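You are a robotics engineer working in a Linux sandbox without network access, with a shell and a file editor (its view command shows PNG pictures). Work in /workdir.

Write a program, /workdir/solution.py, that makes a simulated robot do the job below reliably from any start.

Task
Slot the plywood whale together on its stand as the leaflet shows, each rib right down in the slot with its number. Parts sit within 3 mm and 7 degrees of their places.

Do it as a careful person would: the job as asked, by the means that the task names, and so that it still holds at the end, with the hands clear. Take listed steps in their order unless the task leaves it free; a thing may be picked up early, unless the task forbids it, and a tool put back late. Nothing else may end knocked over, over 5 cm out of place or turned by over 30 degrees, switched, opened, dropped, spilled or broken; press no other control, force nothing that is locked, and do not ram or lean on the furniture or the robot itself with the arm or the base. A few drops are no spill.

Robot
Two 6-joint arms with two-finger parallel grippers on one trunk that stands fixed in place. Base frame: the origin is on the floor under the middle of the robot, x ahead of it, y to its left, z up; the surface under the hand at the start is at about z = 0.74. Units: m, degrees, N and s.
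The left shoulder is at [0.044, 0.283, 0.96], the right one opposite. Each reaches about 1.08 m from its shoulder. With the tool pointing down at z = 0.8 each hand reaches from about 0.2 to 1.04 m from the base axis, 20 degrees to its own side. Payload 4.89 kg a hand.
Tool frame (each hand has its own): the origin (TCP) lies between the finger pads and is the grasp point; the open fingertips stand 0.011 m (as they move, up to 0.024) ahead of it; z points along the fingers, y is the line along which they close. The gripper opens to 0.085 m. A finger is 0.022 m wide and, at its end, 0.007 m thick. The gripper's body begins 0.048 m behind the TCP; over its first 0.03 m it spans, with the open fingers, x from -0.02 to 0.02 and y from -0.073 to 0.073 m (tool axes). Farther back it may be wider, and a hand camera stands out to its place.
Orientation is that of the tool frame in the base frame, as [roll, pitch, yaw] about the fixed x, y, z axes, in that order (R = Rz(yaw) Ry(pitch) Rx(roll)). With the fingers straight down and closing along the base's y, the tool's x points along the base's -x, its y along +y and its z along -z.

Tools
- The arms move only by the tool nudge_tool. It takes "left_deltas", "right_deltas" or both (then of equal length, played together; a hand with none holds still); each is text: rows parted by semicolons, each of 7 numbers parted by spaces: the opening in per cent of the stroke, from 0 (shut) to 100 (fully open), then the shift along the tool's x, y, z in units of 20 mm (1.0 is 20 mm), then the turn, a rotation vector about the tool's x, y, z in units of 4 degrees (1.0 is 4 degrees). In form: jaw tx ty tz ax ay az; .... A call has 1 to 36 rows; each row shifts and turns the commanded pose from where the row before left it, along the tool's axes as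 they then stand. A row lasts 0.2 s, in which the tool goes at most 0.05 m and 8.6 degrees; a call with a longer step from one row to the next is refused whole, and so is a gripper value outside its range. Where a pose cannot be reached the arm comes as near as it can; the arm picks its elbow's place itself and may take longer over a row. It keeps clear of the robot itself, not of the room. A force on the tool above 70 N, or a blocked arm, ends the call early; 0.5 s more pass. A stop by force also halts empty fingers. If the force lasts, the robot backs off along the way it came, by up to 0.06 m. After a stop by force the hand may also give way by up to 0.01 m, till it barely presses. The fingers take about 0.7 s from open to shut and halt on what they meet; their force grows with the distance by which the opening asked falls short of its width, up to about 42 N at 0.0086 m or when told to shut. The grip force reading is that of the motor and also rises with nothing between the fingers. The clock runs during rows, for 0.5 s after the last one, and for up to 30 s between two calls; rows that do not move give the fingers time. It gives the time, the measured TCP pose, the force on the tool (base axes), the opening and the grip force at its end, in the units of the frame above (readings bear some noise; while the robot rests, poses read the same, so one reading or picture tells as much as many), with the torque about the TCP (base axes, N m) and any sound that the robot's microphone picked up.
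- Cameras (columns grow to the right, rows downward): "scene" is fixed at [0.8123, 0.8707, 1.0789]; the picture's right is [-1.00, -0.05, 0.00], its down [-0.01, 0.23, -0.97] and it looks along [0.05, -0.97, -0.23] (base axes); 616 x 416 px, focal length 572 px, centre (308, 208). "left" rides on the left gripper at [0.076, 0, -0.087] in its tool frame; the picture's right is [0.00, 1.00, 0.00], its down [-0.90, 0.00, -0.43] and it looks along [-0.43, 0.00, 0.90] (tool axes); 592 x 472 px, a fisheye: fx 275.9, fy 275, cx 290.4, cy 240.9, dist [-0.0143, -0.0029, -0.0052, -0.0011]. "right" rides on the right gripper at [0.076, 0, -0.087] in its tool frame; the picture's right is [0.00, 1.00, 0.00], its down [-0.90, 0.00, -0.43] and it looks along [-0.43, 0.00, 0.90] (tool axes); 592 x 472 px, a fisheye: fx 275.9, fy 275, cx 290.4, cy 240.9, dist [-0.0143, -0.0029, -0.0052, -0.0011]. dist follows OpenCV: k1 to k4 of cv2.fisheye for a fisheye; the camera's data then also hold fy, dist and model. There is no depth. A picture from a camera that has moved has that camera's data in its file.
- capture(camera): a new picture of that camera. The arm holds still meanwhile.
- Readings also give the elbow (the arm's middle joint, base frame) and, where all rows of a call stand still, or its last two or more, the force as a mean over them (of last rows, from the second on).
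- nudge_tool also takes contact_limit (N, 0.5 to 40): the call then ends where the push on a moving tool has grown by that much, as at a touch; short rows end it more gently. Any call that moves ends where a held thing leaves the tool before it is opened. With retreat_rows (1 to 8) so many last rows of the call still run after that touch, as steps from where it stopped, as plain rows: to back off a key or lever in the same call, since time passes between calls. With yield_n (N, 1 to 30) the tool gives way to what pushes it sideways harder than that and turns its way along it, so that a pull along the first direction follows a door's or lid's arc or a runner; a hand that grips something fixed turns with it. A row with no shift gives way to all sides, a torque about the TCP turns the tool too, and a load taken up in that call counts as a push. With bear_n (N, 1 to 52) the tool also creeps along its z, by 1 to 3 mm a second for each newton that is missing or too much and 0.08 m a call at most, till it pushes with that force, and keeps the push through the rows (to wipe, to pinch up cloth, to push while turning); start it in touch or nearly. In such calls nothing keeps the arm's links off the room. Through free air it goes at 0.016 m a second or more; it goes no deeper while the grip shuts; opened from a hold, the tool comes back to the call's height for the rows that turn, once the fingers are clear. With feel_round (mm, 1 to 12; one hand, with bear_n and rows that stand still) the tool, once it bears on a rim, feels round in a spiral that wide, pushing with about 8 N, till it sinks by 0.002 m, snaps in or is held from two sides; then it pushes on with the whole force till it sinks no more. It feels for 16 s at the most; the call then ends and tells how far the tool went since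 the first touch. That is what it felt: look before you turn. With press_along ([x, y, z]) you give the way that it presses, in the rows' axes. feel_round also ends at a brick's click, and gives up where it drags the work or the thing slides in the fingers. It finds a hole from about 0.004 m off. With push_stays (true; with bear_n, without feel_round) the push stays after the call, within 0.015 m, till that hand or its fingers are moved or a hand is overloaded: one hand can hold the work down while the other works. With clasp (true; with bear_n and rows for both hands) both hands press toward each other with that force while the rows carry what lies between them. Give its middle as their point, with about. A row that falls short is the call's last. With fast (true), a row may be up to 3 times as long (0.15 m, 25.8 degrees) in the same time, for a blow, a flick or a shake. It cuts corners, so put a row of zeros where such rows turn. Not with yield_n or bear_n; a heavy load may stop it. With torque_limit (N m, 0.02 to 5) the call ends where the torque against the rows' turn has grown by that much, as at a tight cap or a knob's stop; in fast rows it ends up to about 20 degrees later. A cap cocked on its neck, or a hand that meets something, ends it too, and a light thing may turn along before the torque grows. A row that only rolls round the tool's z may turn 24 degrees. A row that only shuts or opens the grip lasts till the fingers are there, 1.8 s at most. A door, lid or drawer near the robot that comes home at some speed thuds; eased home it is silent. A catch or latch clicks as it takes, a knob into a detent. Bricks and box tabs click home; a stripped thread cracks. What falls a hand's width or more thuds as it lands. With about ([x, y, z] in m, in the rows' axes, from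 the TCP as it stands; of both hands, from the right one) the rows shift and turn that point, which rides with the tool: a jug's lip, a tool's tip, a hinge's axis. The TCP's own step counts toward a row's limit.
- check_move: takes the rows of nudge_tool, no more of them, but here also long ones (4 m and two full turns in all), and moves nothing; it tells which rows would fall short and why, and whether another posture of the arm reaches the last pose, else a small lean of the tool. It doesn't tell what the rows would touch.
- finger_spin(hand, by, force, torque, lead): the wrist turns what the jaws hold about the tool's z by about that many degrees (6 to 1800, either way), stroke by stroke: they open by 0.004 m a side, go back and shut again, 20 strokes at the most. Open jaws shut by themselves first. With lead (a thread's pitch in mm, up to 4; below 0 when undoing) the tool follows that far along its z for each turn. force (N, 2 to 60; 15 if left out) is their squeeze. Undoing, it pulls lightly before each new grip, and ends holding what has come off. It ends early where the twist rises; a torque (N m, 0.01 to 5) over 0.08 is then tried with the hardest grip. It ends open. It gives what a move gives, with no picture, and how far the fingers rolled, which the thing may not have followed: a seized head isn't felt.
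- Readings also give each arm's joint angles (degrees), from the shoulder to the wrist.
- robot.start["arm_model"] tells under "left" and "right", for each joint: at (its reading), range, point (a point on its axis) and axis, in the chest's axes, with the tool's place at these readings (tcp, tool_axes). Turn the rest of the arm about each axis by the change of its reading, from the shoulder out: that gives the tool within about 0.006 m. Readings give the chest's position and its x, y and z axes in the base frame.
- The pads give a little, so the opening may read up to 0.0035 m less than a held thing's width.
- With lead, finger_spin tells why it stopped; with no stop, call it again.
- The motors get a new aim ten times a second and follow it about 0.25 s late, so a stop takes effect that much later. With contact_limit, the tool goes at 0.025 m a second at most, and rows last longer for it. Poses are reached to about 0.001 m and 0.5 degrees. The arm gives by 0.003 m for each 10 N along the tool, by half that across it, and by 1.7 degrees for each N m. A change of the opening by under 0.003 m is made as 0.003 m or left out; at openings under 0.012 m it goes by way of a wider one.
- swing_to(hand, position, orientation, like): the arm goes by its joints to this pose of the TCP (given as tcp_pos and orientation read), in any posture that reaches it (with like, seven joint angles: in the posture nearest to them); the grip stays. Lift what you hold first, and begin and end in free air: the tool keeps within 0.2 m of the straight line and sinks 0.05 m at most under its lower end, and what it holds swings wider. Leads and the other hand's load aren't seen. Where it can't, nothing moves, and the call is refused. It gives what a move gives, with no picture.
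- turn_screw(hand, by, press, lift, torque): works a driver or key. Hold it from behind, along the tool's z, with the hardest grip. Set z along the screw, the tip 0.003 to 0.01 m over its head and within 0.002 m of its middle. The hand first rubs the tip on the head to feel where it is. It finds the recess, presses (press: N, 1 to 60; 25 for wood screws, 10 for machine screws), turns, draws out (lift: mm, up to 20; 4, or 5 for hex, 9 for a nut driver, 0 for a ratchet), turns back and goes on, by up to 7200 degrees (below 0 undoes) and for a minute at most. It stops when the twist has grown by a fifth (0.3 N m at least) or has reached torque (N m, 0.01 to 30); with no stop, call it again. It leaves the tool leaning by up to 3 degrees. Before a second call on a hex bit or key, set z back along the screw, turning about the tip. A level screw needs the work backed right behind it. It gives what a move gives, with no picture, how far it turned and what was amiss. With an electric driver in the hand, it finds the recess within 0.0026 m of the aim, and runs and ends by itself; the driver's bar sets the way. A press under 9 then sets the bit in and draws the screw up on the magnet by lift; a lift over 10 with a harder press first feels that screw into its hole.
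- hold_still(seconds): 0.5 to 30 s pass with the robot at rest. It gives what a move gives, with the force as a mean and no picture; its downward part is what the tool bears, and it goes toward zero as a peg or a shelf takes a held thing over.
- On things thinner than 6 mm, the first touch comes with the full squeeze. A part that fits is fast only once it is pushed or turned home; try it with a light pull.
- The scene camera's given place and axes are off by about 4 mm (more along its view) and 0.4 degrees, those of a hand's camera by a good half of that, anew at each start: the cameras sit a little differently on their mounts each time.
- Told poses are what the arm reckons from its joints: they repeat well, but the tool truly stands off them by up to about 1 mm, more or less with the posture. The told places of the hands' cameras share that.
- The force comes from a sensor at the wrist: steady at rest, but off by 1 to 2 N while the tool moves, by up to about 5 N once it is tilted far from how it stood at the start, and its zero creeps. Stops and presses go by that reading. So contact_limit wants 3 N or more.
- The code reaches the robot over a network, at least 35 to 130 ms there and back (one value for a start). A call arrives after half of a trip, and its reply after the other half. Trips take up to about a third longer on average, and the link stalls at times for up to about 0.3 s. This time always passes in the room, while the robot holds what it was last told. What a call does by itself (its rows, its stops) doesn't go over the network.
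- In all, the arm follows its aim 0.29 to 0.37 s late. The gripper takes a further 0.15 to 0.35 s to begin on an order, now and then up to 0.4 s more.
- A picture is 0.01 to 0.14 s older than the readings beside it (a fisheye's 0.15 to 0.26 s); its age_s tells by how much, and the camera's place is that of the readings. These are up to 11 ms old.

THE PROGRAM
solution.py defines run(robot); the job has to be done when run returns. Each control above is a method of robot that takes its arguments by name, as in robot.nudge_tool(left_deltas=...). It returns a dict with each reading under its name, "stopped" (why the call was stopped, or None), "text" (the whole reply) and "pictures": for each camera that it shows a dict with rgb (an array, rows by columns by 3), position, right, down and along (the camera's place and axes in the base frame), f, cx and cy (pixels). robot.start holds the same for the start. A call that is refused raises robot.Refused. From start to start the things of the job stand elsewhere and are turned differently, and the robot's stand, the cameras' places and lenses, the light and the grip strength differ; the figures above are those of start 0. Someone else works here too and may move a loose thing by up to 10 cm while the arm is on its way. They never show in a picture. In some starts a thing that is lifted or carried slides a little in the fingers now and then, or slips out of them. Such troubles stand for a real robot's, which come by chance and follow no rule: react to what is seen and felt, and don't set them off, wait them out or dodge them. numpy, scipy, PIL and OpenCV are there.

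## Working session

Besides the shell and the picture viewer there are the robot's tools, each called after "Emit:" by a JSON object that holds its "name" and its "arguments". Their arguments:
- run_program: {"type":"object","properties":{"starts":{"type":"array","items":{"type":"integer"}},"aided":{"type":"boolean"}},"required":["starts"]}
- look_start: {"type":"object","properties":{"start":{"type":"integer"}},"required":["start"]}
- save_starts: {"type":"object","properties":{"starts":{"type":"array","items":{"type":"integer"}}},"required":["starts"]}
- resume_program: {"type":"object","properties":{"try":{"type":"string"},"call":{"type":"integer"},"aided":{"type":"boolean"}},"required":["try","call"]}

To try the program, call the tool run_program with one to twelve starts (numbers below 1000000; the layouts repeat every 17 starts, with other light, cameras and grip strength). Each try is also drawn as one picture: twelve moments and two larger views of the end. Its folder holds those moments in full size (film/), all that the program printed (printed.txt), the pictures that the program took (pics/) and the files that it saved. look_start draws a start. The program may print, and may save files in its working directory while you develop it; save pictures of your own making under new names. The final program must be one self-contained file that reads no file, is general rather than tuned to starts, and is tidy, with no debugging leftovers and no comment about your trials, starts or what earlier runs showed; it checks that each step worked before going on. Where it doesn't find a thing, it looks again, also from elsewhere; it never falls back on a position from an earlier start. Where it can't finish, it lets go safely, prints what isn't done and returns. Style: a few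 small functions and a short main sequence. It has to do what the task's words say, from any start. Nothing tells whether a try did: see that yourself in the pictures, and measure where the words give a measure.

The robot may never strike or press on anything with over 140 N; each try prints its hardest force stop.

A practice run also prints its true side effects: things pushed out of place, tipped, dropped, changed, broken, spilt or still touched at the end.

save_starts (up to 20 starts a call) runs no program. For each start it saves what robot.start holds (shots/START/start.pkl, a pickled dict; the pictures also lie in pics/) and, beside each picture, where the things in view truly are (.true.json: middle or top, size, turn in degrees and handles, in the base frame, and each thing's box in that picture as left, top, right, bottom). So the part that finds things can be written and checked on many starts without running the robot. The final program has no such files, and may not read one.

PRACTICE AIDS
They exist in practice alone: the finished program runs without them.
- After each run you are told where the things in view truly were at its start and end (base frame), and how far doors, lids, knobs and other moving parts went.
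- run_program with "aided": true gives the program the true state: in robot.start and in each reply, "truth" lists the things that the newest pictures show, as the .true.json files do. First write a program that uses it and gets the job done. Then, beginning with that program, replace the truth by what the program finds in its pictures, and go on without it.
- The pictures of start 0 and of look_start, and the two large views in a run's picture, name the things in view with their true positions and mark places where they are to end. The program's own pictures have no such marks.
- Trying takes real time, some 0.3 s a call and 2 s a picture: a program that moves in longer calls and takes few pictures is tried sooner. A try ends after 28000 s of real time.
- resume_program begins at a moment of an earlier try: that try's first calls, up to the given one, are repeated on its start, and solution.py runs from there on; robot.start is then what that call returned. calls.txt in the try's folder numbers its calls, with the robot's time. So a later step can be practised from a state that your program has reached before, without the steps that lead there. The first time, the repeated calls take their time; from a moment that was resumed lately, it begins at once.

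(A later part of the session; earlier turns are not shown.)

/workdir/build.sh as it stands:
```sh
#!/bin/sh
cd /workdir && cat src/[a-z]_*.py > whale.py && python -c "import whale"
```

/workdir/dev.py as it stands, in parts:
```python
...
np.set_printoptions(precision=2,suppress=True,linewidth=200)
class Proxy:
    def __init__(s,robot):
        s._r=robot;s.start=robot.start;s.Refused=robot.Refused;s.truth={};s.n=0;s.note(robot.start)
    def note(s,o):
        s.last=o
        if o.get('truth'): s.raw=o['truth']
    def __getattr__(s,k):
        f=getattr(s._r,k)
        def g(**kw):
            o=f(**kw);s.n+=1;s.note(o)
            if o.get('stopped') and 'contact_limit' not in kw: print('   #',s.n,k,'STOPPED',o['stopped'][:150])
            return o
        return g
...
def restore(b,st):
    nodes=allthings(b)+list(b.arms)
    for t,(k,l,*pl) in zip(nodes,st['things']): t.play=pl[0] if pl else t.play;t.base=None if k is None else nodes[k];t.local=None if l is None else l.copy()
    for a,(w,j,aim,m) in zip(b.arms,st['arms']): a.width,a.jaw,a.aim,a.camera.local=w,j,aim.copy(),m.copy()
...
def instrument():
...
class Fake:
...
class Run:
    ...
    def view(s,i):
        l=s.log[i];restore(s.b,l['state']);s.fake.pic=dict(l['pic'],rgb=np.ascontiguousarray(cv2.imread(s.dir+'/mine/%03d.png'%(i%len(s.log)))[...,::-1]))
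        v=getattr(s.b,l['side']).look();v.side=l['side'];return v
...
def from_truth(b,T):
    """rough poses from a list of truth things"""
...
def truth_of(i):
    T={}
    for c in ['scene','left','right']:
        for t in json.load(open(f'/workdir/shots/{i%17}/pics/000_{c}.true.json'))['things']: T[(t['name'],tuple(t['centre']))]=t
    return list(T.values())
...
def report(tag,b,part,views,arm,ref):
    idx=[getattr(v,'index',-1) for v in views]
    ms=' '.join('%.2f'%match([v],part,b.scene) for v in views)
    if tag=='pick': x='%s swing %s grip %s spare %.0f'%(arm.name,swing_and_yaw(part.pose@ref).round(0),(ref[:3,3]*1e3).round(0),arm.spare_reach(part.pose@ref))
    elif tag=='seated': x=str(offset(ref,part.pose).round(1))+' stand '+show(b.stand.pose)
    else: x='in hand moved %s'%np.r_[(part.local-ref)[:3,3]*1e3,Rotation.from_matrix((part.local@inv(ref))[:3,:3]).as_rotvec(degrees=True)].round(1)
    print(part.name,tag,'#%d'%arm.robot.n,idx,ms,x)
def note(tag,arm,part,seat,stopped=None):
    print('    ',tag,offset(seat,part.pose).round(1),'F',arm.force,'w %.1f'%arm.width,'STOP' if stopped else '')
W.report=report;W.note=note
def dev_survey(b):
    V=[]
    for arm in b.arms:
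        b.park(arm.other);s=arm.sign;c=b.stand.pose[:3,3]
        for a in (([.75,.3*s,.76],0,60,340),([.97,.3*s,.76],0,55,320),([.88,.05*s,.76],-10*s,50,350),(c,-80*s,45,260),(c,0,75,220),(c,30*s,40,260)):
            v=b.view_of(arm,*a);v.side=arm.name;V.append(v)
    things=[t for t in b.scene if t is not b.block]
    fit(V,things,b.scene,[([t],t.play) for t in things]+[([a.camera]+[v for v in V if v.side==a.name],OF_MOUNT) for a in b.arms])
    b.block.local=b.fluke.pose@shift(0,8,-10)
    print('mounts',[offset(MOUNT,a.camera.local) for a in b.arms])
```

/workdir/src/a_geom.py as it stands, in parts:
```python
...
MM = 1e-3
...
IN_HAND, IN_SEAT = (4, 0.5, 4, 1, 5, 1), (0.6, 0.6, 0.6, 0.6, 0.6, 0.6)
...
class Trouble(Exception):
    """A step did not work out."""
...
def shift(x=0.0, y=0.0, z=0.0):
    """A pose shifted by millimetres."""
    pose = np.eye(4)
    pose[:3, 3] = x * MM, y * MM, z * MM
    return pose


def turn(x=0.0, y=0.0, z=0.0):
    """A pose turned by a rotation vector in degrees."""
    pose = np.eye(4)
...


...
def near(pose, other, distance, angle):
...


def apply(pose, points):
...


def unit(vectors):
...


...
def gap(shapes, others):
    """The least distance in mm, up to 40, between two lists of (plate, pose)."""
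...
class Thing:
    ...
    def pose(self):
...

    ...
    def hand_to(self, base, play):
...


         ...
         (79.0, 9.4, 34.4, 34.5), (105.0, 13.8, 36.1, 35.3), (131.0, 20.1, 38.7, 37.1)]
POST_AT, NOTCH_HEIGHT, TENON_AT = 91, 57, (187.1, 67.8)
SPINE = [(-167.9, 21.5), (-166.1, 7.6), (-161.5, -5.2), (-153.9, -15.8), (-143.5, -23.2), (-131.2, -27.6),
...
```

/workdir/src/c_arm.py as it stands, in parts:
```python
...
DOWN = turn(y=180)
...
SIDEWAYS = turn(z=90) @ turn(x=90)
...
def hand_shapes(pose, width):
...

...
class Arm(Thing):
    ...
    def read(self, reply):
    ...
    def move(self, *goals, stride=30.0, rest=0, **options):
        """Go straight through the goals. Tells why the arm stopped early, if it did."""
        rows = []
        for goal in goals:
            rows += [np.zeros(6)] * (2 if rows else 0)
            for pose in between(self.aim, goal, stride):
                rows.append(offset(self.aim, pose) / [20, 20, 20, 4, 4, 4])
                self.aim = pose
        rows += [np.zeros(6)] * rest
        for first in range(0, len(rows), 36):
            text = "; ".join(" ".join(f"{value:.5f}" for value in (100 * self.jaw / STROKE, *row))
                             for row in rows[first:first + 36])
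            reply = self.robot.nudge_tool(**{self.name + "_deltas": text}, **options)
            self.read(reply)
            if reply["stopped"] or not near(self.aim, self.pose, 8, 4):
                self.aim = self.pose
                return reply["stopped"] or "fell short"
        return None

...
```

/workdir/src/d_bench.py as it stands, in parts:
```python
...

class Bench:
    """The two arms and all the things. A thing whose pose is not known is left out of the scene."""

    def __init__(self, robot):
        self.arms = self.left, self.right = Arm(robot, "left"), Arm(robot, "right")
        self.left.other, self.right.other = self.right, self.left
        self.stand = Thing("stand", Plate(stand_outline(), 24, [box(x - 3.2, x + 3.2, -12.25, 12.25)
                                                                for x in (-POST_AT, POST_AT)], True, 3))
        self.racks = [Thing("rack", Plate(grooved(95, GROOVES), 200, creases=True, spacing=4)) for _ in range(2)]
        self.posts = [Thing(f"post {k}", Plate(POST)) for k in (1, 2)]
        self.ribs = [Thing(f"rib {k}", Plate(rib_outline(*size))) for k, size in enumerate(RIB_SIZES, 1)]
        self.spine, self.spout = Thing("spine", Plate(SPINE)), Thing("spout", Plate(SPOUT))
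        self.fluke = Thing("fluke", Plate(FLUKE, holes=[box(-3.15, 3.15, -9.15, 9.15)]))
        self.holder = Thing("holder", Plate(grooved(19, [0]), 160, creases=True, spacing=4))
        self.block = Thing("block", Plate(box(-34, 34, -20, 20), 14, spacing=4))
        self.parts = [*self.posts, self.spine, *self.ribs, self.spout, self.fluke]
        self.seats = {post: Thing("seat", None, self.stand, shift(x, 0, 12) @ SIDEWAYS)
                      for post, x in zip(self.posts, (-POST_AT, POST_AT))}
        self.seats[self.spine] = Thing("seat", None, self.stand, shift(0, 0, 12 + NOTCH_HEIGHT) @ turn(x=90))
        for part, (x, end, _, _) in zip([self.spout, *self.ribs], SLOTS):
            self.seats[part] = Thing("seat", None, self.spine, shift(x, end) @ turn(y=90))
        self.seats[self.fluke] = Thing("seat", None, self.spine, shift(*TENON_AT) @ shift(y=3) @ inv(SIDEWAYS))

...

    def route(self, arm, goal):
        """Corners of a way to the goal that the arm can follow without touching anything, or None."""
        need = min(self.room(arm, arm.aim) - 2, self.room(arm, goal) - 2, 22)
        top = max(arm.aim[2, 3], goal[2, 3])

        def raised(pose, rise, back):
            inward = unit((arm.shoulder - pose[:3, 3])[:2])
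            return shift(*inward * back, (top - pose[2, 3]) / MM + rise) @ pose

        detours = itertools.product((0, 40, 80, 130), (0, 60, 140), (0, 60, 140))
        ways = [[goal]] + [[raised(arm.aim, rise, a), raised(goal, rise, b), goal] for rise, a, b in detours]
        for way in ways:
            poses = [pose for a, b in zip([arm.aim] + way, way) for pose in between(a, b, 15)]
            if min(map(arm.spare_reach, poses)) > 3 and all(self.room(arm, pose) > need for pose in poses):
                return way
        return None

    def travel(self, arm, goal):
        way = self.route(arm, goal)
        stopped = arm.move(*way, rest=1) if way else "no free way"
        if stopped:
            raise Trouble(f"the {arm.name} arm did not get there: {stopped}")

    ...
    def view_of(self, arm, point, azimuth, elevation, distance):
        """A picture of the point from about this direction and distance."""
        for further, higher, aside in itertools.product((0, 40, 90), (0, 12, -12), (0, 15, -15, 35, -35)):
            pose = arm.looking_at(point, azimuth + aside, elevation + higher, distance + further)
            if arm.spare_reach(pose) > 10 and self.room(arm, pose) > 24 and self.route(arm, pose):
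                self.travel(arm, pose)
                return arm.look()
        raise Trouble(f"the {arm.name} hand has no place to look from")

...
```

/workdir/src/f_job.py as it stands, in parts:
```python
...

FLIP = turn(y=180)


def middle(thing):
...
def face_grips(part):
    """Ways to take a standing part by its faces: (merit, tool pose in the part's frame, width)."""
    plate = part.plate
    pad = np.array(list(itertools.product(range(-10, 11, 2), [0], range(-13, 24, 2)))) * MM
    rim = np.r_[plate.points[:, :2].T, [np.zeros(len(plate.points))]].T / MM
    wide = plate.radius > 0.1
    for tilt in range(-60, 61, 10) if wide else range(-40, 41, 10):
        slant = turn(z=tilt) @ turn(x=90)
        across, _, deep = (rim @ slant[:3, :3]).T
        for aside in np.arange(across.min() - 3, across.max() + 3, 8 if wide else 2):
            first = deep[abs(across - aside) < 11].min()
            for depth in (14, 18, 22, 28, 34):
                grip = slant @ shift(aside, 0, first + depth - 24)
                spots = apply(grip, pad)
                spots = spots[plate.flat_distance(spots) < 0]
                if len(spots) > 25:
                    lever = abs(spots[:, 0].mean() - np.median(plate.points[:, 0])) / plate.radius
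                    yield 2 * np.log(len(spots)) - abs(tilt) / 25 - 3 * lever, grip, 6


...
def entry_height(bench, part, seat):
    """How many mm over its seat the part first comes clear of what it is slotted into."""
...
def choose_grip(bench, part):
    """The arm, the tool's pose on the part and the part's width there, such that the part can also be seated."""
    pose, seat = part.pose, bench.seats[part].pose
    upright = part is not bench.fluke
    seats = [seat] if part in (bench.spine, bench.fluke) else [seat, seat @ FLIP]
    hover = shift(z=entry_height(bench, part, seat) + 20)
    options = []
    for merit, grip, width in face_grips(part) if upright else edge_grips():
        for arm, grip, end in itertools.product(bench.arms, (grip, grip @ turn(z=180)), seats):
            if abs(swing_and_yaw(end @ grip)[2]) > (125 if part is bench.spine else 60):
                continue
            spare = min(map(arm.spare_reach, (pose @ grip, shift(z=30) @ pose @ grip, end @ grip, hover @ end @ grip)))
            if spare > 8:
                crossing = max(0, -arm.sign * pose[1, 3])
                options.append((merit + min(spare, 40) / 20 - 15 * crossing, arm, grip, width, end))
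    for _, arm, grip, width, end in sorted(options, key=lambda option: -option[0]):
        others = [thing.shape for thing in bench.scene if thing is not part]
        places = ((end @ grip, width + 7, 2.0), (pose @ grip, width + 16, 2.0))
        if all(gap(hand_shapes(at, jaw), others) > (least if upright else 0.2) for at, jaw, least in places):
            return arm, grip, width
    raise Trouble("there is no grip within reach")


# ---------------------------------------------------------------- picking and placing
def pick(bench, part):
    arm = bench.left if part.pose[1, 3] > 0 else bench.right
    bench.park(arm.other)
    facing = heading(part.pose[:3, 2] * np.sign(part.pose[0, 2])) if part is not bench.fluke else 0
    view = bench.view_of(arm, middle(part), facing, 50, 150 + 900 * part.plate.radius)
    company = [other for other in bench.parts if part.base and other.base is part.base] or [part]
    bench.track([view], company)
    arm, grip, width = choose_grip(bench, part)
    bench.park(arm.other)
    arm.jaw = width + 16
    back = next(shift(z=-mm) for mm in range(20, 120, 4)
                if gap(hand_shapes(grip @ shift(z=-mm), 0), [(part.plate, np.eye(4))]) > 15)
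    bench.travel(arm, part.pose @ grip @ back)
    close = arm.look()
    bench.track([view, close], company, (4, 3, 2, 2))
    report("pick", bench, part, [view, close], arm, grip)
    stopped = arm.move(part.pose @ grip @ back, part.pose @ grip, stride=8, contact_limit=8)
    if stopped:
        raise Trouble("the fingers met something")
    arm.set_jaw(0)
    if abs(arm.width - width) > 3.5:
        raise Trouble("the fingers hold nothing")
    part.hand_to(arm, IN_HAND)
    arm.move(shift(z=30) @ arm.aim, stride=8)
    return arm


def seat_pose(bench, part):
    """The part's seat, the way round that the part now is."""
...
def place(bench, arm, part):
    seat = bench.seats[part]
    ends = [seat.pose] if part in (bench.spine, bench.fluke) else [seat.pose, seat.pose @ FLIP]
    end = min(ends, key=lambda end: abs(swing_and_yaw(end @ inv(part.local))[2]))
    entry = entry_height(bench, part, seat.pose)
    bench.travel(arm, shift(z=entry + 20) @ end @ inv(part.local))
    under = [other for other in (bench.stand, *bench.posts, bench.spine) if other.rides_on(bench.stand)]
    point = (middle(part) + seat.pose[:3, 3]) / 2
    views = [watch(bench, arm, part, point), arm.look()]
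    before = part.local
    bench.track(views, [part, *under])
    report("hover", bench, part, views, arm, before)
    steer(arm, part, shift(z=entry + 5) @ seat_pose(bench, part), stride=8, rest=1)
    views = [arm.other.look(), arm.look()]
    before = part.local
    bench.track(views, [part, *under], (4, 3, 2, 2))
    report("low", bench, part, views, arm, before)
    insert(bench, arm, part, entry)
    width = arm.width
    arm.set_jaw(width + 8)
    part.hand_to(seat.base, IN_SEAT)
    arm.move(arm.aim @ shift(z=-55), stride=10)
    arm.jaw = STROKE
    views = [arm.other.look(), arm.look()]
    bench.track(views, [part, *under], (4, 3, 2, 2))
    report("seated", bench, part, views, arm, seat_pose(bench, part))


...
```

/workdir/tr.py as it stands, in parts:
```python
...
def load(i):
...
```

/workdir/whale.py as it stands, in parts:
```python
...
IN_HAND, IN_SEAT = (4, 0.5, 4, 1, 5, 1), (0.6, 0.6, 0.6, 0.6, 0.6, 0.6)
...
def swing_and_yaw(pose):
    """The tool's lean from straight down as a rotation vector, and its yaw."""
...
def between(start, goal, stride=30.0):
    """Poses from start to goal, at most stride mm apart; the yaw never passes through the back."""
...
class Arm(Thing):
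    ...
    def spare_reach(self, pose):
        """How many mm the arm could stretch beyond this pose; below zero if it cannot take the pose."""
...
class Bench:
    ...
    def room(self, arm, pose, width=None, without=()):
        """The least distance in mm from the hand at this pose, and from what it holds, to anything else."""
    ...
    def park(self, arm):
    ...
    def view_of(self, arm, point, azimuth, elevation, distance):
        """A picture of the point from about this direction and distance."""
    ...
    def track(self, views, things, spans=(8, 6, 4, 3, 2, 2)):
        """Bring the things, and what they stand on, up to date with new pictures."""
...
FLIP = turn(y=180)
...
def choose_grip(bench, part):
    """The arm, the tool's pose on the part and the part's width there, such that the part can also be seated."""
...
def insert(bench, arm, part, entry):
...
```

View /workdir/v/a.png

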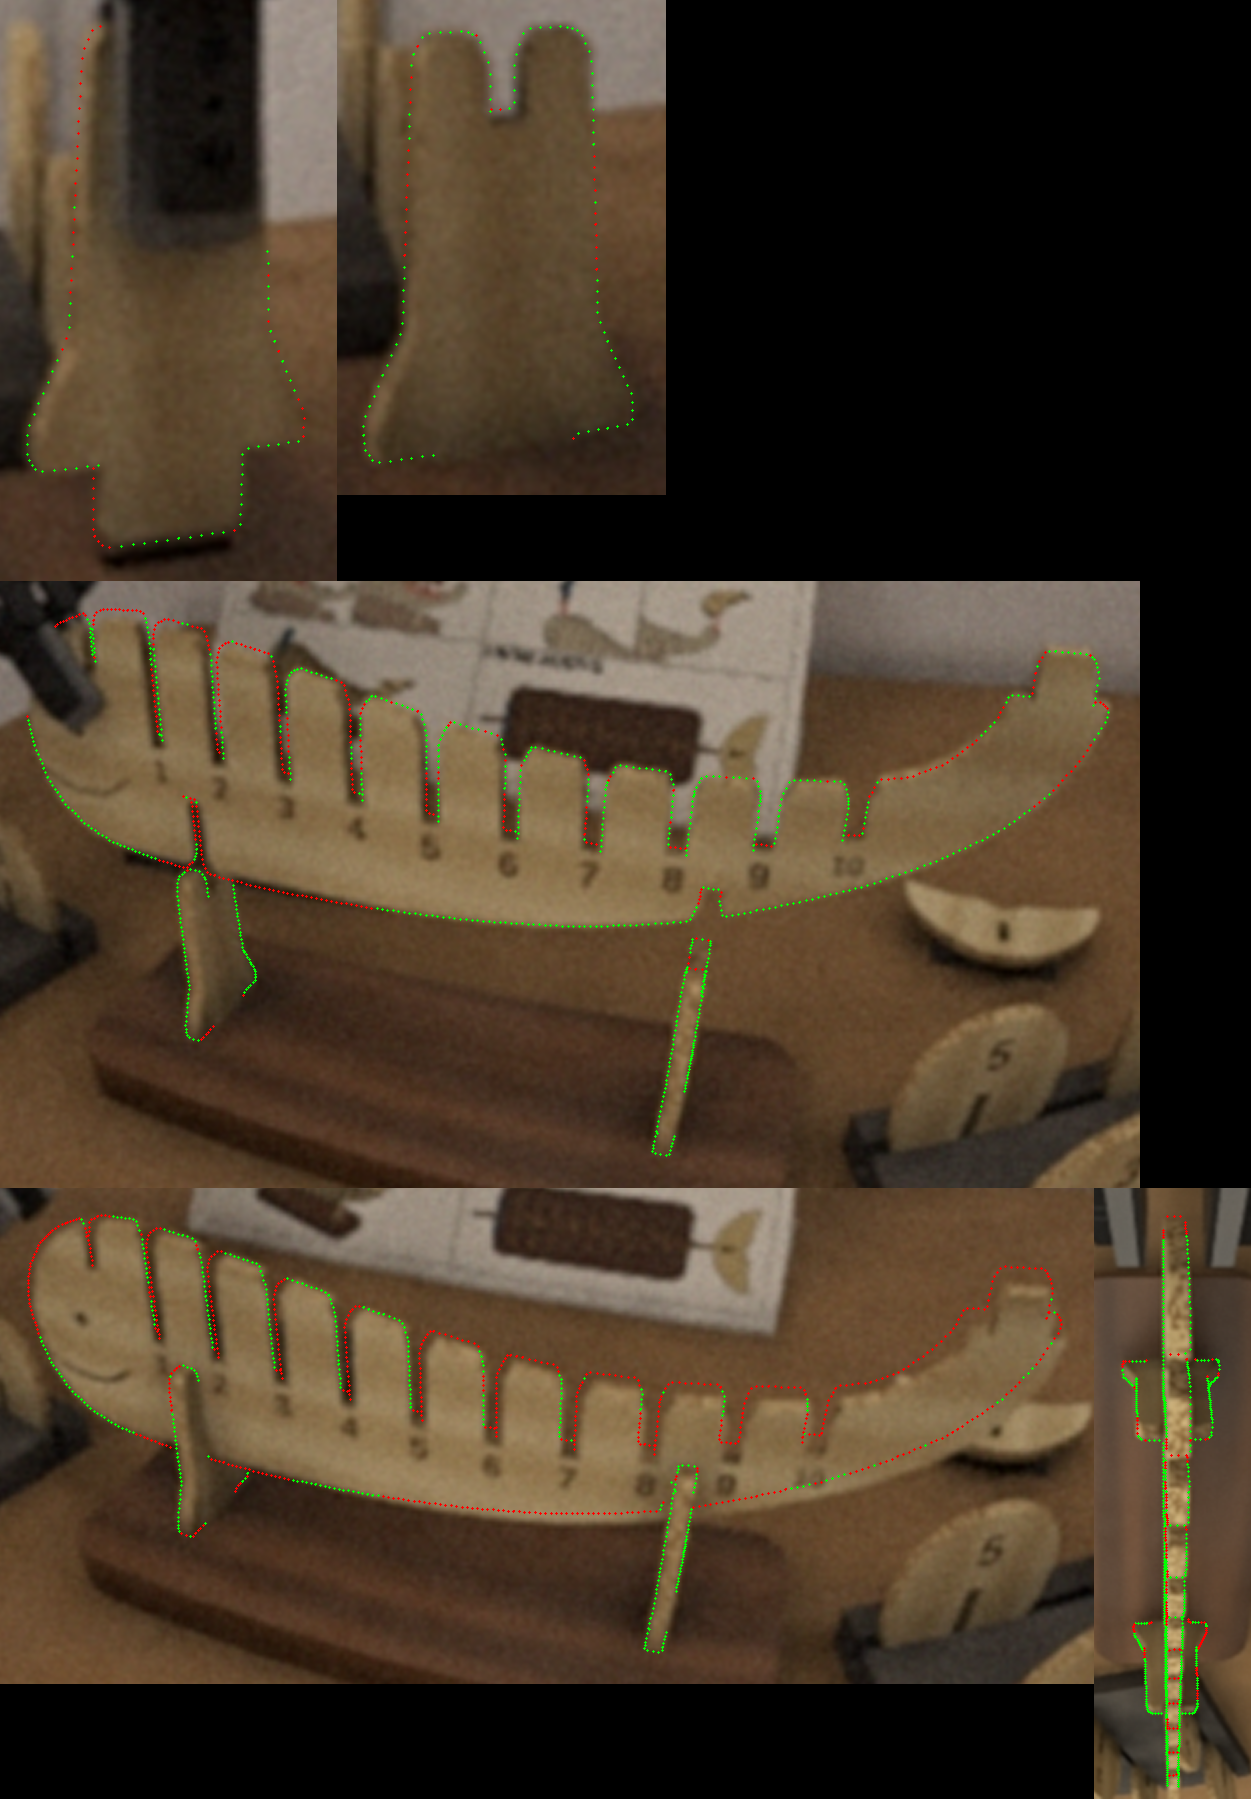

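```bash
cd /workdir; cat > t3.py <<'EOF'
from dev import *
R=Run('009');b=R.b
V=[R.view(68),R.view(69)];p=b.ribs[4];b.track(V,[p])
arm,g,w=choose_grip(b,p);arm.local=p.pose@g;p.hand_to(arm,IN_HAND);arm.local=arm.aim=shift(z=30)@arm.local;arm.jaw=0;arm.width=6
seat=b.seats[p].pose
for end in seat,seat@FLIP:
    goal=shift(z=82)@end@inv(p.local);print(swing_and_yaw(goal),arm.spare_reach(goal),b.room(arm,goal),b.room(arm,arm.aim))
    if abs(swing_and_yaw(goal)[2])<90:
        way=[shift(z=(goal[2,3]-arm.aim[2,3])*1e3+40)@arm.aim,shift(z=40)@goal,goal]
        P=[q for a,c in zip([arm.aim]+way,way) for q in between(a,c,15)]
        print([(round(arm.spare_reach(q)),round(b.room(arm,q))) for q in P])
EOF
python t3.py
```

```text
[  1.3   19.44 176.06] -1000 11.940752263548902 10.425825212587476
[ -1.45 -20.46  -3.92] 156.49939977887828 11.940752263548903 10.425825212587476
[(131, 1), (128, -3), (125, -3), (122, -3), (118, -3), (114, -3), (110, -3), (106, -3), (101, -1), (96, 13), (100, 13), (104, 12), (107, 12), (111, 13), (114, 13), (117, 13), (120, 14), (123, 17), (126, 21), (128, 26), (131, 31), (133, 37), (135, 40), (137, 40), (139, 40), (140, 40), (142, 40), (143, 40), (144, 40), (145, 40), (146, 40), (147, 40), (147, 40), (147, 40), (147, 40), (147, 40), (147, 40), (147, 40), (146, 40), (146, 40), (145, 40), (149, 38), (153, 25), (156, 12)]
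```

```bash
cd /workdir; python - <<'EOF'
p='src/d_bench.py';s=open(p).read()
a=s.index("    def route(self");b=s.index("    def travel(self")
s=s[:a]+'''    def is_free(self, arm, corners, need):
        poses = [pose for a, b in zip(corners, corners[1:]) for pose in between(a, b, 12)]
        return all(arm.spare_reach(pose) > 3 for pose in poses) and all(self.room(arm, pose) > need for pose in poses)

    def ways_out(self, arm, pose, height):
        """Free ways from a pose up to a height, with a step aside first if something hangs over it."""
        need = min(self.room(arm, pose) - 2, BERTH)
        inward = unit((arm.shoulder - pose[:3, 3])[:2])
        asides = [np.zeros(3), -50 * pose[:3, 2], *(turn(z=angle)[:3, 0] * 50 for angle in range(0, 360, 45))]
        for aside, back in itertools.product(asides, (0, 60, 140)):
            first = shift(*aside) @ pose
            top = shift(*inward * back, max(height - first[2, 3], 0) / MM) @ first
            if self.room(arm, top) > BERTH and self.is_free(arm, [pose, first, top], need):
                yield [first, top]

    def route(self, arm, goal):
        """Corners of a way to the goal that the arm can follow without touching anything, or None."""
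        if self.is_free(arm, [arm.aim, goal], BERTH):
            return [goal]
        for rise in (0, 0.04, 0.08, 0.14):
            height = max(arm.aim[2, 3], goal[2, 3]) + rise
            ends = [itertools.islice(self.ways_out(arm, pose, height), 2) for pose in (arm.aim, goal)]
            for out, down in itertools.product(*ends):
                if self.is_free(arm, [out[1], down[1]], BERTH):
                    return [*out, *down[::-1], goal]
        return None

'''+s[b:]
s=s.replace("self.room(arm, pose) > 24 and","self.room(arm, pose) > BERTH + 5 and").replace('''class Bench:''','''BERTH = 20


class Bench:''').replace("shift(x, 0, 12) @ SIDEWAYS","shift(x, 0, 13) @ SIDEWAYS")
open(p,'w').write(s)
p='src/c_arm.py';s=open(p).read()
s=s.replace('''        for goal in goals:
            rows += [np.zeros(6)] * (2 if rows else 0)
''','''        for goal in goals:
            if rows and near(self.aim, goal, 0.01, 0.01):
                continue
            rows += [np.zeros(6)] * (2 if rows else 0)
''')
open(p,'w').write(s)
p='src/a_geom.py';s=open(p).read()
s=s.replace("POST_AT, NOTCH_HEIGHT, TENON_AT = 91, 57,","POST_AT, NOTCH_HEIGHT, TENON_AT = 91, 58,")
open(p,'w').write(s)
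p='src/f_job.py';s=open(p).read()
s=s.replace("range(-60, 61, 10) if wide else range(-40, 41, 10)","range(-60, 61, 10)").replace("for depth in (14, 18, 22, 28, 34)","for depth in (11, 14, 17, 20, 24, 28, 34)").replace("len(spots) > 25","len(spots) > 18")
a=s.index("        others = [thing.shape for thing in bench.scene if thing is not part]");b=s.index('    raise Trouble("there is no grip')
s=s[:a]+'''        others = [thing.shape for thing in bench.scene if thing is not part]
        held, seated, least = pose @ grip, end @ grip, 1.8 if upright else 0.2
        places = [(seated, width + 7, least), (held, width + 14, least), (shift(z=LIFT) @ held, width, 5)]
        places += [(at @ shift(z=-mm), width + 14 - 7 * (at is seated), least) for at in (held, seated) for mm in (20, 45)]
        if all(gap(hand_shapes(at, jaw), others) > least for at, jaw, least in places):
            return arm, grip, width
'''+s[b:]
s=s.replace("shift(z=30)","shift(z=LIFT)").replace("FLIP = turn(y=180)\n","FLIP = turn(y=180)\nLIFT = 24\n").replace("arm.jaw = width + 16","arm.jaw = width + 14")
s=s.replace('''    part.hand_to(seat.base, IN_SEAT)
''','''    part.base, part.local, part.play = seat.base, inv(seat.base.pose) @ seat_pose(bench, part), IN_SEAT
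''')
open(p,'w').write(s)
EOF
./build.sh
cat > t2.py <<'EOF'
from dev import *
for i in map(int,sys.argv[1:]):
    b=Bench(Fake());from_truth(b,truth_of(i));out=[];t=time.time()
    for a in b.arms: a.local=a.aim=shift(480,430*a.sign,1040)@DOWN
    for p in b.parts:
        try:
            arm,g,w=choose_grip(b,p);s=swing_and_yaw(p.pose@g);o='%s%d'%(arm.name[0],round(norm(s[:2])))
            home=arm.aim;arm.jaw=arm.width=20
            if not b.route(arm,p.pose@g@shift(z=-45)): o+='A'
            arm.local=p.pose@g;p.hand_to(arm,IN_HAND);arm.local=arm.aim=shift(z=LIFT)@arm.local;arm.jaw=arm.width=w
            seat=b.seats[p].pose;end=min([seat]+[seat@FLIP]*(p not in(b.spine,b.fluke)),key=lambda e:abs(swing_and_yaw(e@g)[2]))
            if not b.route(arm,shift(z=entry_height(b,p,seat)+20)@end@g): o+='B'
            arm.local=arm.aim=home;arm.jaw=arm.width=85;out.append(o)
        except Trouble: out.append('---')
        p.base,p.local=b.seats[p].base,b.seats[p].local
    print(i,' '.join('%4s'%o for o in out),round(time.time()-t),flush=True)
EOF
export OMP_NUM_THREADS=1 OPENBLAS_NUM_THREADS=1; (timeout 550 python t2.py 0 1 2 3 4 5 6 7 8 > o1.txt &  timeout 550 python t2.py 9 10 11 12 13 14 15 16 > o2.txt; wait); cat o1.txt o2.txt
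```

```text
0   l0   r0  l37   l0  r10   r0  l10  r20  l10   r0  l20   r0  l20   l0   r0 75
1   l0   r0  r33   l0   r0   r0  l10   r0  l10   r0  l20   r0  r10   l0   r0 78
2   l0   r0  l47   l0  r10  r10   l0  r10  l10   r0  l20   r0  ---   l0  --- 74
3   l0   r0  r43   l0   r0   r0   l0   r0   l0   r0  l10   r0  l20   l0   r0 74
4  l20   r0  ---  l20  r10  r10  l20   r0  l20   r0  l30   r0  r10  l20  --- 76
5   l0   r0  l27   l0  r20  r20   l0  r10   l0   r0  l10   r0  l10   l0   r0 72
6   l0   r0  l27   l0   r0   r0   l0   r0  l10   r0  l20   r0  r10   l0   r0 76
9   l0   r0  l37   l0   r0   r0   l0   r0   l0   r0   l0   r0  l10   l0  --- 72
10   l0   r0  l17   l0   r0   r0   l0   r0  l10   r0  l20   r0  r10   l0   r0 77
11   l0   r0  l17   l0   r0   r0   l0  r10   l0   r0   l0   r0  l10   l0  --- 74
12  l10   r0  r43  l20  r10  r10  l20  r10  l30   r0  l50   r0  r10  l20  --- 71
13   l0   r0  ---   l0  r10  r10  l10  r20  l10   r0  l20   r0  r20  l10   r0 77
14   l0  r10  l37   l0  r20  r20   l0  r10   l0  r10   l0   r0  l10   l0   r0 73
15   l0   r0  ---   l0  r30  r20   l0  r10   l0   r0   l0   r0  l10   l0   r0 72
```

```bash
cd /workdir; python - <<'EOF'
p='dev.py';s=open(p).read()
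s=s.replace("class Proxy:","def dprint(*a):\n    with open('dev.txt','a') as f: print(*a,file=f)\nclass Proxy:")
s=s.replace("print('   #',s.n","dprint('   #',s.n").replace("    print(part.name,tag","    dprint(part.name,tag").replace("    print('    ',tag","    dprint('    ',tag").replace("    print('mounts'","    dprint('mounts'")
open(p,'w').write(s)
EOF
```

```text
(no output)
```

Emit:
{"name": "run_program", "arguments": {"starts": [0], "aided": true}}

```text
start 0: the program ran to its end; ended at 871 s after 387 calls; force stops 0; side effects: none; picture: runs/010_start0/film.png
truly, at the start (base frame, m): whale stand middle [0.818, -0.063, 0.752], turned -94.0 degrees; forked post middle [0.736, 0.323, 0.788], turned -12.0 degrees; forked post middle [0.675, -0.324, 0.788], turned 15.0 degrees; whale spine middle [0.972, 0.002, 0.798], turned -87.0 degrees; whale rib middle [0.878, 0.269, 0.793], turned -12.0 degrees; whale rib middle [0.843, -0.369, 0.791], turned 15.0 degrees; whale rib middle [0.745, -0.295, 0.788], turned 15.0 degrees; whale rib middle [0.783, 0.187, 0.785], turned -12.0 degrees; whale rib middle [0.815, -0.266, 0.782], turned 15.0 degrees; whale rib middle [0.855, 0.163, 0.778], turned -12.0 degrees; whale rib middle [0.772, -0.396, 0.775], turned 15.0 degrees; whale rib middle [0.806, 0.29, 0.771], turned -12.0 degrees; whale rib middle [0.699, -0.411, 0.768], turned 15.0 degrees; whale rib middle [0.721, 0.252, 0.764], turned -12.0 degrees; water spout middle [0.706, 0.186, 0.779], turned -12.0 degrees; tail fluke middle [0.963, -0.313, 0.757], turned -13.0 degrees
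truly, at the end (base frame, m): whale stand middle [0.819, -0.063, 0.752], turned -94.0 degrees; forked post middle [0.824, 0.028, 0.792], turned -94.0 degrees; forked post middle [0.813, -0.154, 0.792], turned -94.0 degrees; whale spine middle [0.817, -0.079, 0.849], turned -94.0 degrees; whale rib middle [0.825, 0.041, 0.839], turned 86.0 degrees; whale rib middle [0.824, 0.015, 0.838], turned -94.0 degrees; whale rib middle [0.822, -0.011, 0.835], turned -94.0 degrees; whale rib middle [0.82, -0.037, 0.832], turned 86.0 degrees; whale rib middle [0.818, -0.063, 0.829], turned -94.0 degrees; whale rib middle [0.817, -0.089, 0.828], turned 86.0 degrees; whale rib middle [0.815, -0.115, 0.828], turned -94.0 degrees; whale rib middle [0.813, -0.141, 0.831], turned 86.0 degrees; whale rib middle [0.812, -0.167, 0.835], turned -94.0 degrees; whale rib middle [0.81, -0.192, 0.842], turned -93.0 degrees; water spout middle [0.827, 0.069, 0.886], turned -94.0 degrees; tail fluke middle [0.806, -0.256, 0.893], turned -94.0 degrees
time 811.4116766452789 871.3 387
```

```bash
cd /workdir; grep -v -e ' pick ' -e ' hover ' runs/010_start0/dev.txt | cut -c1-100 | sed 's/ stand.*//'
```

```text
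mounts [array([ 0.24,  0.6 , -2.52, -0.13,  0.09, -0.21]), array([ 0.86,  0.08,  2.7 , -0.26, -0.04,
post 1 low #41 [16, 17] 0.62 0.89 in hand moved [ 0.  -0.   0.8  0.   0.5  0.1]
     over [-0.2 16.3  0.4  0.1  0.1 -0.1] F [ 0.4  0.  -1.1] w 6.0 
     entered [ 0.1 10.1 -0.1  0.1  0.1  0. ] F [-0.3  0.1 -0.3] w 6.0 STOP
     over [ 0.1 16.3  1.1  0.1  0.1 -0.1] F [ 0.3 -1.2 -0.5] w 6.0 
     entered [-0.2 13.4  1.1  0.1  0.1 -0.1] F [ 0.3 -0.7  0.1] w 6.0 STOP
     over [ 0.5 16.3 -0.2  0.1 -0.4 -0.1] F [-0.1 -1.  -0.7] w 6.0 
     entered [ 0.5  8.9 -0.1  0.1 -0.4 -0.1] F [ 0.  -0.5 -0.3] w 6.0 
     down [ 0.2 -0.5 -0.1 -0.  -0.4  0. ] F [ 0.3 -0.3  2.1] w 6.0 
post 1 seated #55 [18, 19] 0.71 0.90 [ 0.2 -0.1 -0.  -0.1 -0.1  0. ]
post 2 low #70 [24, 25] 0.78 0.99 in hand moved [ 0.2  0.   0.3 -0.1 -0.1 -0.1]
     over [ 0.3 16.2 -0.2  0.   0.1 -0. ] F [1.  0.4 0. ] w 6.0 
     entered [ 0.4  8.1 -0.1  0.   0.1  0.1] F [0.4 0.4 0.2] w 6.0 
     down [ 0.2  0.4 -0.2  0.   0.  -0. ] F [-1.3  0.2  4.3] w 6.0 
post 2 seated #78 [26, 27] 0.63 0.93 [ 0.2  0.2  0.   0.   0.1 -0.1]
spine low #93 [32, 33] 0.65 0.83 in hand moved [ 0.5  0.4 -0.3 -0.1 -0.1 -0.1]
     over [-0.5 42.1 -1.   0.3  0.2  0. ] F [-0.5  1.1 -2.9] w 6.0 
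     entered [-0.1 34.9 -1.   0.3  0.2  0. ] F [-0.8  0.4 -2.2] w 6.0 
     down [-0.6 25.9 -1.7  0.4  0.3  0.1] F [-0.4  0.7 -2.5] w 6.0 STOP
     down [-1.1 13.3 -1.   0.4  0.2  0.2] F [-1.1  2.  -0.6] w 6.0 STOP
     down [-2.5 14.1 -1.   0.9 -0.1  1.3] F [-4.4  9.4 22.4] w 6.0 STOP
spine seated #103 [34, 35] 0.26 0.67 [-0.1  0.1  0.5 -0.4  0.5  0.4]
rib 1 low #118 [40, 41] 0.70 0.87 in hand moved [ 0.6 -0.2 -0.2 -0.1 -0.4  0.1]
     over [ 1.1 90.2  0.4 -0.  -0.2 -0.3] F [ 0.   0.  -0.6] w 6.0 
     entered [ 0.2 83.9  0.5 -0.  -0.2 -0.3] F [ 1.  -0.4 -1.1] w 6.0 
     down [ 0.4 11.1  1.5  0.1 -0.2 -0.1] F [-0.4  0.   0. ] w 6.0 STOP
     down [ 0.5 -1.7  0.9  0.1 -0.2 -0.1] F [0.4 0.1 0.8] w 6.0 
rib 1 seated #127 [42, 43] 0.73 0.96 [-0.3 -0.8  0.4  0.3 -0.4 -0. ]
rib 2 low #142 [48, 49] 0.75 0.79 in hand moved [ 0.1  0.1  0.1 -0.  -0.1  0.1]
     over [ 0.3 84.1 -0.   0.4 -0.1  0.1] F [1.1 0.3 0.3] w 6.0 
     entered [ 0.1 77.3  0.2  0.4 -0.1  0.1] F [0.9 0.2 0. ] w 6.0 
     down [ 1.8  7.9  0.2  0.4 -0.1  0. ] F [ 1.6 -0.2  0.4] w 6.0 STOP
     down [ 1.4 -1.2  0.8  0.3 -0.1 -0.2] F [ 2.  -0.3  3. ] w 6.0 
rib 2 seated #151 [50, 51] 0.74 0.95 [ 0.2 -0.5  0.1 -0.1 -0.1 -0. ]
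rib 3 low #166 [56, 57] 0.74 0.75 in hand moved [ 0.  -0.1 -0.2 -0.  -0.9 -0.2]
     over [-0.2 76.7  0.3  0.1 -0.4 -0.1] F [0.9 0.3 0.2] w 6.0 
     entered [ 0.1 69.9  0.1  0.1 -0.4 -0.1] F [0.6 0.4 0.5] w 6.0 
     down [-0.1  0.   0.3  0.  -0.4 -0.2] F [0.1 0.8 4.9] w 6.0 
rib 3 seated #174 [58, 59] 0.58 0.90 [ 0.1 -0.1  0.  -0.2 -0.6  0. ]
rib 4 low #189 [64, 65] 0.70 0.64 in hand moved [ 0.4 -0.2  0.4 -0.   0.2  0.1]
     over [-0.9 69.2 -0.   0.2  0.1 -0. ] F [ 2.  -0.1 -0.3] w 6.0 
     entered [-0.7 62.6  0.2  0.2  0.1 -0. ] F [ 1.3 -0.1 -0.2] w 6.0 
     down [ 0.3 -1.2  0.1  0.2  0.1 -0. ] F [ 1.4 -0.6 -0.4] w 6.0 
rib 4 seated #197 [66, 67] 0.70 0.94 [-0.1 -0.3  0.3 -0.  -0.  -0. ]
rib 5 low #212 [72, 73] 0.72 0.71 in hand moved [ 0.7  0.1 -0.2  0.1 -1.3 -0.4]
     over [-0.2 65.5 -1.2 -0.   0.1  0.1] F [1.1 0.5 0.1] w 6.0 
     entered [-0.2 58.8 -1.  -0.   0.1  0.1] F [1.4 0.5 0.1] w 6.0 
     down [-1.5  0.1 -0.4 -0.1  0.2 -0.2] F [-0.9  1.3  4.9] w 6.0 
rib 5 seated #220 [74, 75] 0.60 0.91 [ 0.2  0.   0.1 -0.1 -0.1  0.1]
rib 6 low #235 [80, 81] 0.67 0.73 in hand moved [ 0.4 -0.1 -0.4  0.2  0.1  0.1]
     over [-0.7 58.1  0.2  0.1 -0.4 -0.1] F [ 1.7 -0.5 -1. ] w 6.0 
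     entered [-0.6 50.3  0.2  0.1 -0.4 -0.1] F [ 1.9 -0.2 -0.7] w 6.0 
     down [-0.  -0.1  0.2  0.1 -0.4 -0.1] F [ 2.  -0.6  1.1] w 6.0 
rib 6 seated #243 [82, 83] 0.71 0.93 [-0.2 -0.1  0.2  0.2 -0.2 -0.1]
rib 7 low #258 [88, 89] 0.83 0.52 in hand moved [ 0.3 -0.1  0.   0.1 -0.2 -0.3]
     over [ 0.3 53.4 -0.9  0.3 -0.3  0.1] F [1.2 1.2 0.7] w 6.0 
     entered [ 0.2 46.3 -1.   0.3 -0.3  0.1] F [1.  0.9 0.9] w 6.0 
     down [ 0.3  8.6 -0.5  0.2 -0.3  0.1] F [1.3 2.1 0.2] w 6.0 STOP
     down [-0.2 -0.2 -0.7  0.1 -0.2 -0.1] F [0.2 3.  5.4] w 6.0 
rib 7 seated #267 [90, 91] 0.49 0.86 [ 0.3 -0.   0.1  0.  -0.  -0. ]
rib 8 low #282 [96, 97] 0.70 0.46 in hand moved [ 0.3  0.1 -0.  -0.   0.4  0. ]
     over [-0.1 46.  -0.1  0.2  0.  -0.2] F [ 2.3  0.  -1.1] w 6.0 
     entered [-0.1 38.4  0.3  0.2  0.  -0.2] F [ 3.4  0.1 -1. ] w 6.0 
     down [-0.2 -0.1  0.5  0.1  0.  -0.1] F [1.8 0.5 1.4] w 6.0 
rib 8 seated #290 [98, 99] 0.65 0.98 [ 0.1  0.  -0.1  0.1 -0.  -0. ]
rib 9 low #305 [104, 105] 0.77 0.84 in hand moved [-0.5  0.  -0.3 -0.6 -0.3 -0.5]
     over [ 0.3 39.4  0.  -0.2 -0.   0. ] F [1.5 1.1 0.7] w 6.0 
     entered [ 0.1 32.1 -0.1 -0.2 -0.  -0.1] F [1.6 1.4 0.8] w 6.0 
     down [ 0.2  0.6 -0.3 -0.3 -0.  -0.1] F [1.6 1.9 5.3] w 6.0 
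rib 9 seated #313 [106, 107] 0.78 0.98 [ 0.3  0.2  0.1  0.1 -0.1  0. ]
rib 10 low #328 [112, 113] 0.68 0.20 in hand moved [-0.5 -0.   1.   0.   0.3 -0. ]
     over [ 0.  32.4  1.  -0.4 -0.3  0. ] F [ 2.4  0.1 -1.2] w 6.0 
     entered [ 0.  25.9  0.7 -0.3 -0.2  0. ] F [ 2.5 -0.1 -1.1] w 6.0 
     down [-0.4  0.6  0.6 -0.2 -0.1 -0.3] F [1.4 0.6 4. ] w 6.0 
rib 10 seated #336 [114, 115] 0.55 0.85 [-0.2  0.   0.1  0.2  0.1  0. ]
spout low #351 [120, 121] 0.82 0.90 in hand moved [ 0.3  0.1 -0.3  0.1 -0.2  0. ]
     over [-0.1 24.9 -0.3  0.3  0.3 -0.2] F [ 0.8 -0.9  0.6] w 6.0 
     entered [ 0.1 17.8 -0.4  0.3  0.3 -0.2] F [ 1.  -0.9  0.3] w 6.0 
     down [-0.1 -1.3 -0.2  0.3  0.3 -0.3] F [ 1.1 -0.9  1.2] w 6.0 
spout seated #359 [122, 123] 0.70 0.91 [ 0.2 -0.4 -0.3 -0.5 -0.1 -0.1]
fluke low #374 [128, 129] 0.70 0.75 in hand moved [ 0.1 -0.2  0.4  0.  -0.2 -0. ]
     over [-0.4  0.5 15.4 -0.1  0.1  0.2] F [1.1 0.9 0.8] w 46.5 
     entered [-0.4  0.5 13.  -0.1  0.1  0.2] F [1.  1.2 0.7] w 46.5 STOP
     over [ 0.6 -0.2 16.3 -0.1 -0.4  0.2] F [1.2 1.6 0. ] w 46.5 
     entered [-0.2 -0.4  9.1 -0.1 -0.4  0.2] F [1.1 1.1 0.7] w 46.5 
     down [-0.2 -0.6  0.2 -0.1 -0.3  0.2] F [1.  1.2 3.5] w 46.5 
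fluke seated #385 [130, 131] 0.78 0.89 [ 0.1 -0.   0.1 -0.   0.2  0.2]
```

View /workdir/runs/010_start0/film.png

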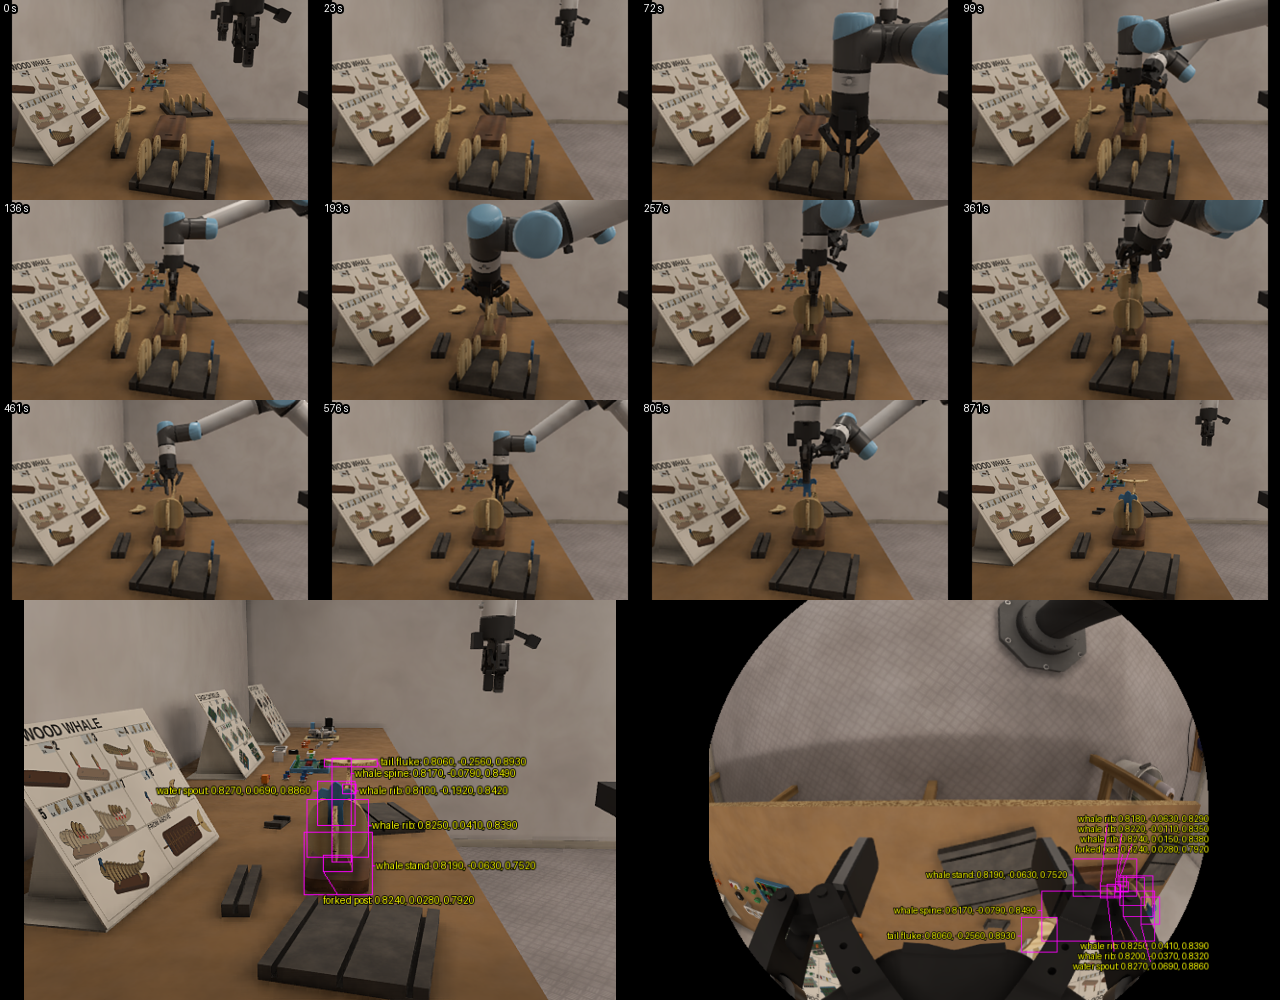

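```bash
cd /workdir; grep -n -E '^ *(9[7-9]|100|12[1-4]|14[6-8])\b' runs/010_start0/calls.txt | cut -c1-260
cat >> dev.py <<'EOF'
def resume_state(b,run,i):
    """the things as they were known at picture i of an earlier run; the arms as they are now"""
    log=pickle.load(open(sorted(glob.glob('/workdir/runs/%s*'%run))[-1]+'/log.pkl','rb'))
    now=[(a.local.copy(),a.width) for a in b.arms];restore(b,log[i]['state'])
    for a,(l,w) in zip(b.arms,now): a.local,a.aim,a.width=l,l.copy(),w
EOF
cat > solution.py <<'EOF'
import sys;sys.path.insert(0,'/workdir')
from dev import *
def run(robot):
    instrument();r=Proxy(robot);b=Bench(r);resume_state(b,'010',35)
    for arm in b.arms:
        b.park(arm.other)
        for s,el,d,az in ((-120,12,170,0),(-40,12,170,0),(50,12,170,0),(150,12,170,0),(0,20,280,0),(170,-5,150,10),(-130,35,170,-20)):
            try: b.view_of(arm,apply(b.spine.pose,np.array([s,20+(s>100)*30,0])*MM),az-4,el,d)
            except Trouble as e: print(e)
EOF
```

```text
97:97 195.5 s nudge_tool
98:98 198.0 s nudge_tool
99:99 200.2 s nudge_tool
100:100 202.1 s nudge_tool
121:121 248.7 s nudge_tool
122:122 256.5 s nudge_tool
123:123 258.6 s nudge_tool
124:124 259.8 s nudge_tool
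146:146 317.2 s nudge_tool
147:147 318.9 s nudge_tool
148:148 320.5 s nudge_tool
```

Emit:
{"name": "resume_program", "arguments": {"try": "010_start0", "call": 103}}

```text
start 0: the program ran to its end; ended at 247 s after 30 calls; force stops 0; side effects: none; picture: runs/011_start0/film.png
truly, at the start (base frame, m): whale stand middle [0.818, -0.063, 0.752], turned -94.0 degrees; forked post middle [0.736, 0.323, 0.788], turned -12.0 degrees; forked post middle [0.675, -0.324, 0.788], turned 15.0 degrees; whale spine middle [0.972, 0.002, 0.798], turned -87.0 degrees; whale rib middle [0.878, 0.269, 0.793], turned -12.0 degrees; whale rib middle [0.843, -0.369, 0.791], turned 15.0 degrees; whale rib middle [0.745, -0.295, 0.788], turned 15.0 degrees; whale rib middle [0.783, 0.187, 0.785], turned -12.0 degrees; whale rib middle [0.815, -0.266, 0.782], turned 15.0 degrees; whale rib middle [0.855, 0.163, 0.778], turned -12.0 degrees; whale rib middle [0.772, -0.396, 0.775], turned 15.0 degrees; whale rib middle [0.806, 0.29, 0.771], turned -12.0 degrees; whale rib middle [0.699, -0.411, 0.768], turned 15.0 degrees; whale rib middle [0.721, 0.252, 0.764], turned -12.0 degrees; water spout middle [0.706, 0.186, 0.779], turned -12.0 degrees; tail fluke middle [0.963, -0.313, 0.757], turned -13.0 degrees
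truly, at the end (base frame, m): whale stand middle [0.819, -0.063, 0.752], turned -94.0 degrees; forked post middle [0.825, 0.029, 0.793], turned -94.0 degrees; forked post middle [0.813, -0.152, 0.793], turned -94.0 degrees; whale spine middle [0.818, -0.075, 0.859], turned -94.0 degrees; whale rib middle [0.878, 0.269, 0.793], turned -12.0 degrees; whale rib middle [0.843, -0.369, 0.791], turned 15.0 degrees; whale rib middle [0.745, -0.295, 0.788], turned 15.0 degrees; whale rib middle [0.783, 0.187, 0.785], turned -12.0 degrees; whale rib middle [0.815, -0.266, 0.782], turned 15.0 degrees; whale rib middle [0.855, 0.163, 0.778], turned -12.0 degrees; whale rib middle [0.772, -0.396, 0.775], turned 15.0 degrees; whale rib middle [0.806, 0.29, 0.771], turned -12.0 degrees; whale rib middle [0.699, -0.411, 0.768], turned 15.0 degrees; whale rib middle [0.721, 0.252, 0.764], turned -12.0 degrees; water spout middle [0.706, 0.186, 0.779], turned -12.0 degrees; tail fluke middle [0.963, -0.313, 0.757], turned -13.0 degrees
```

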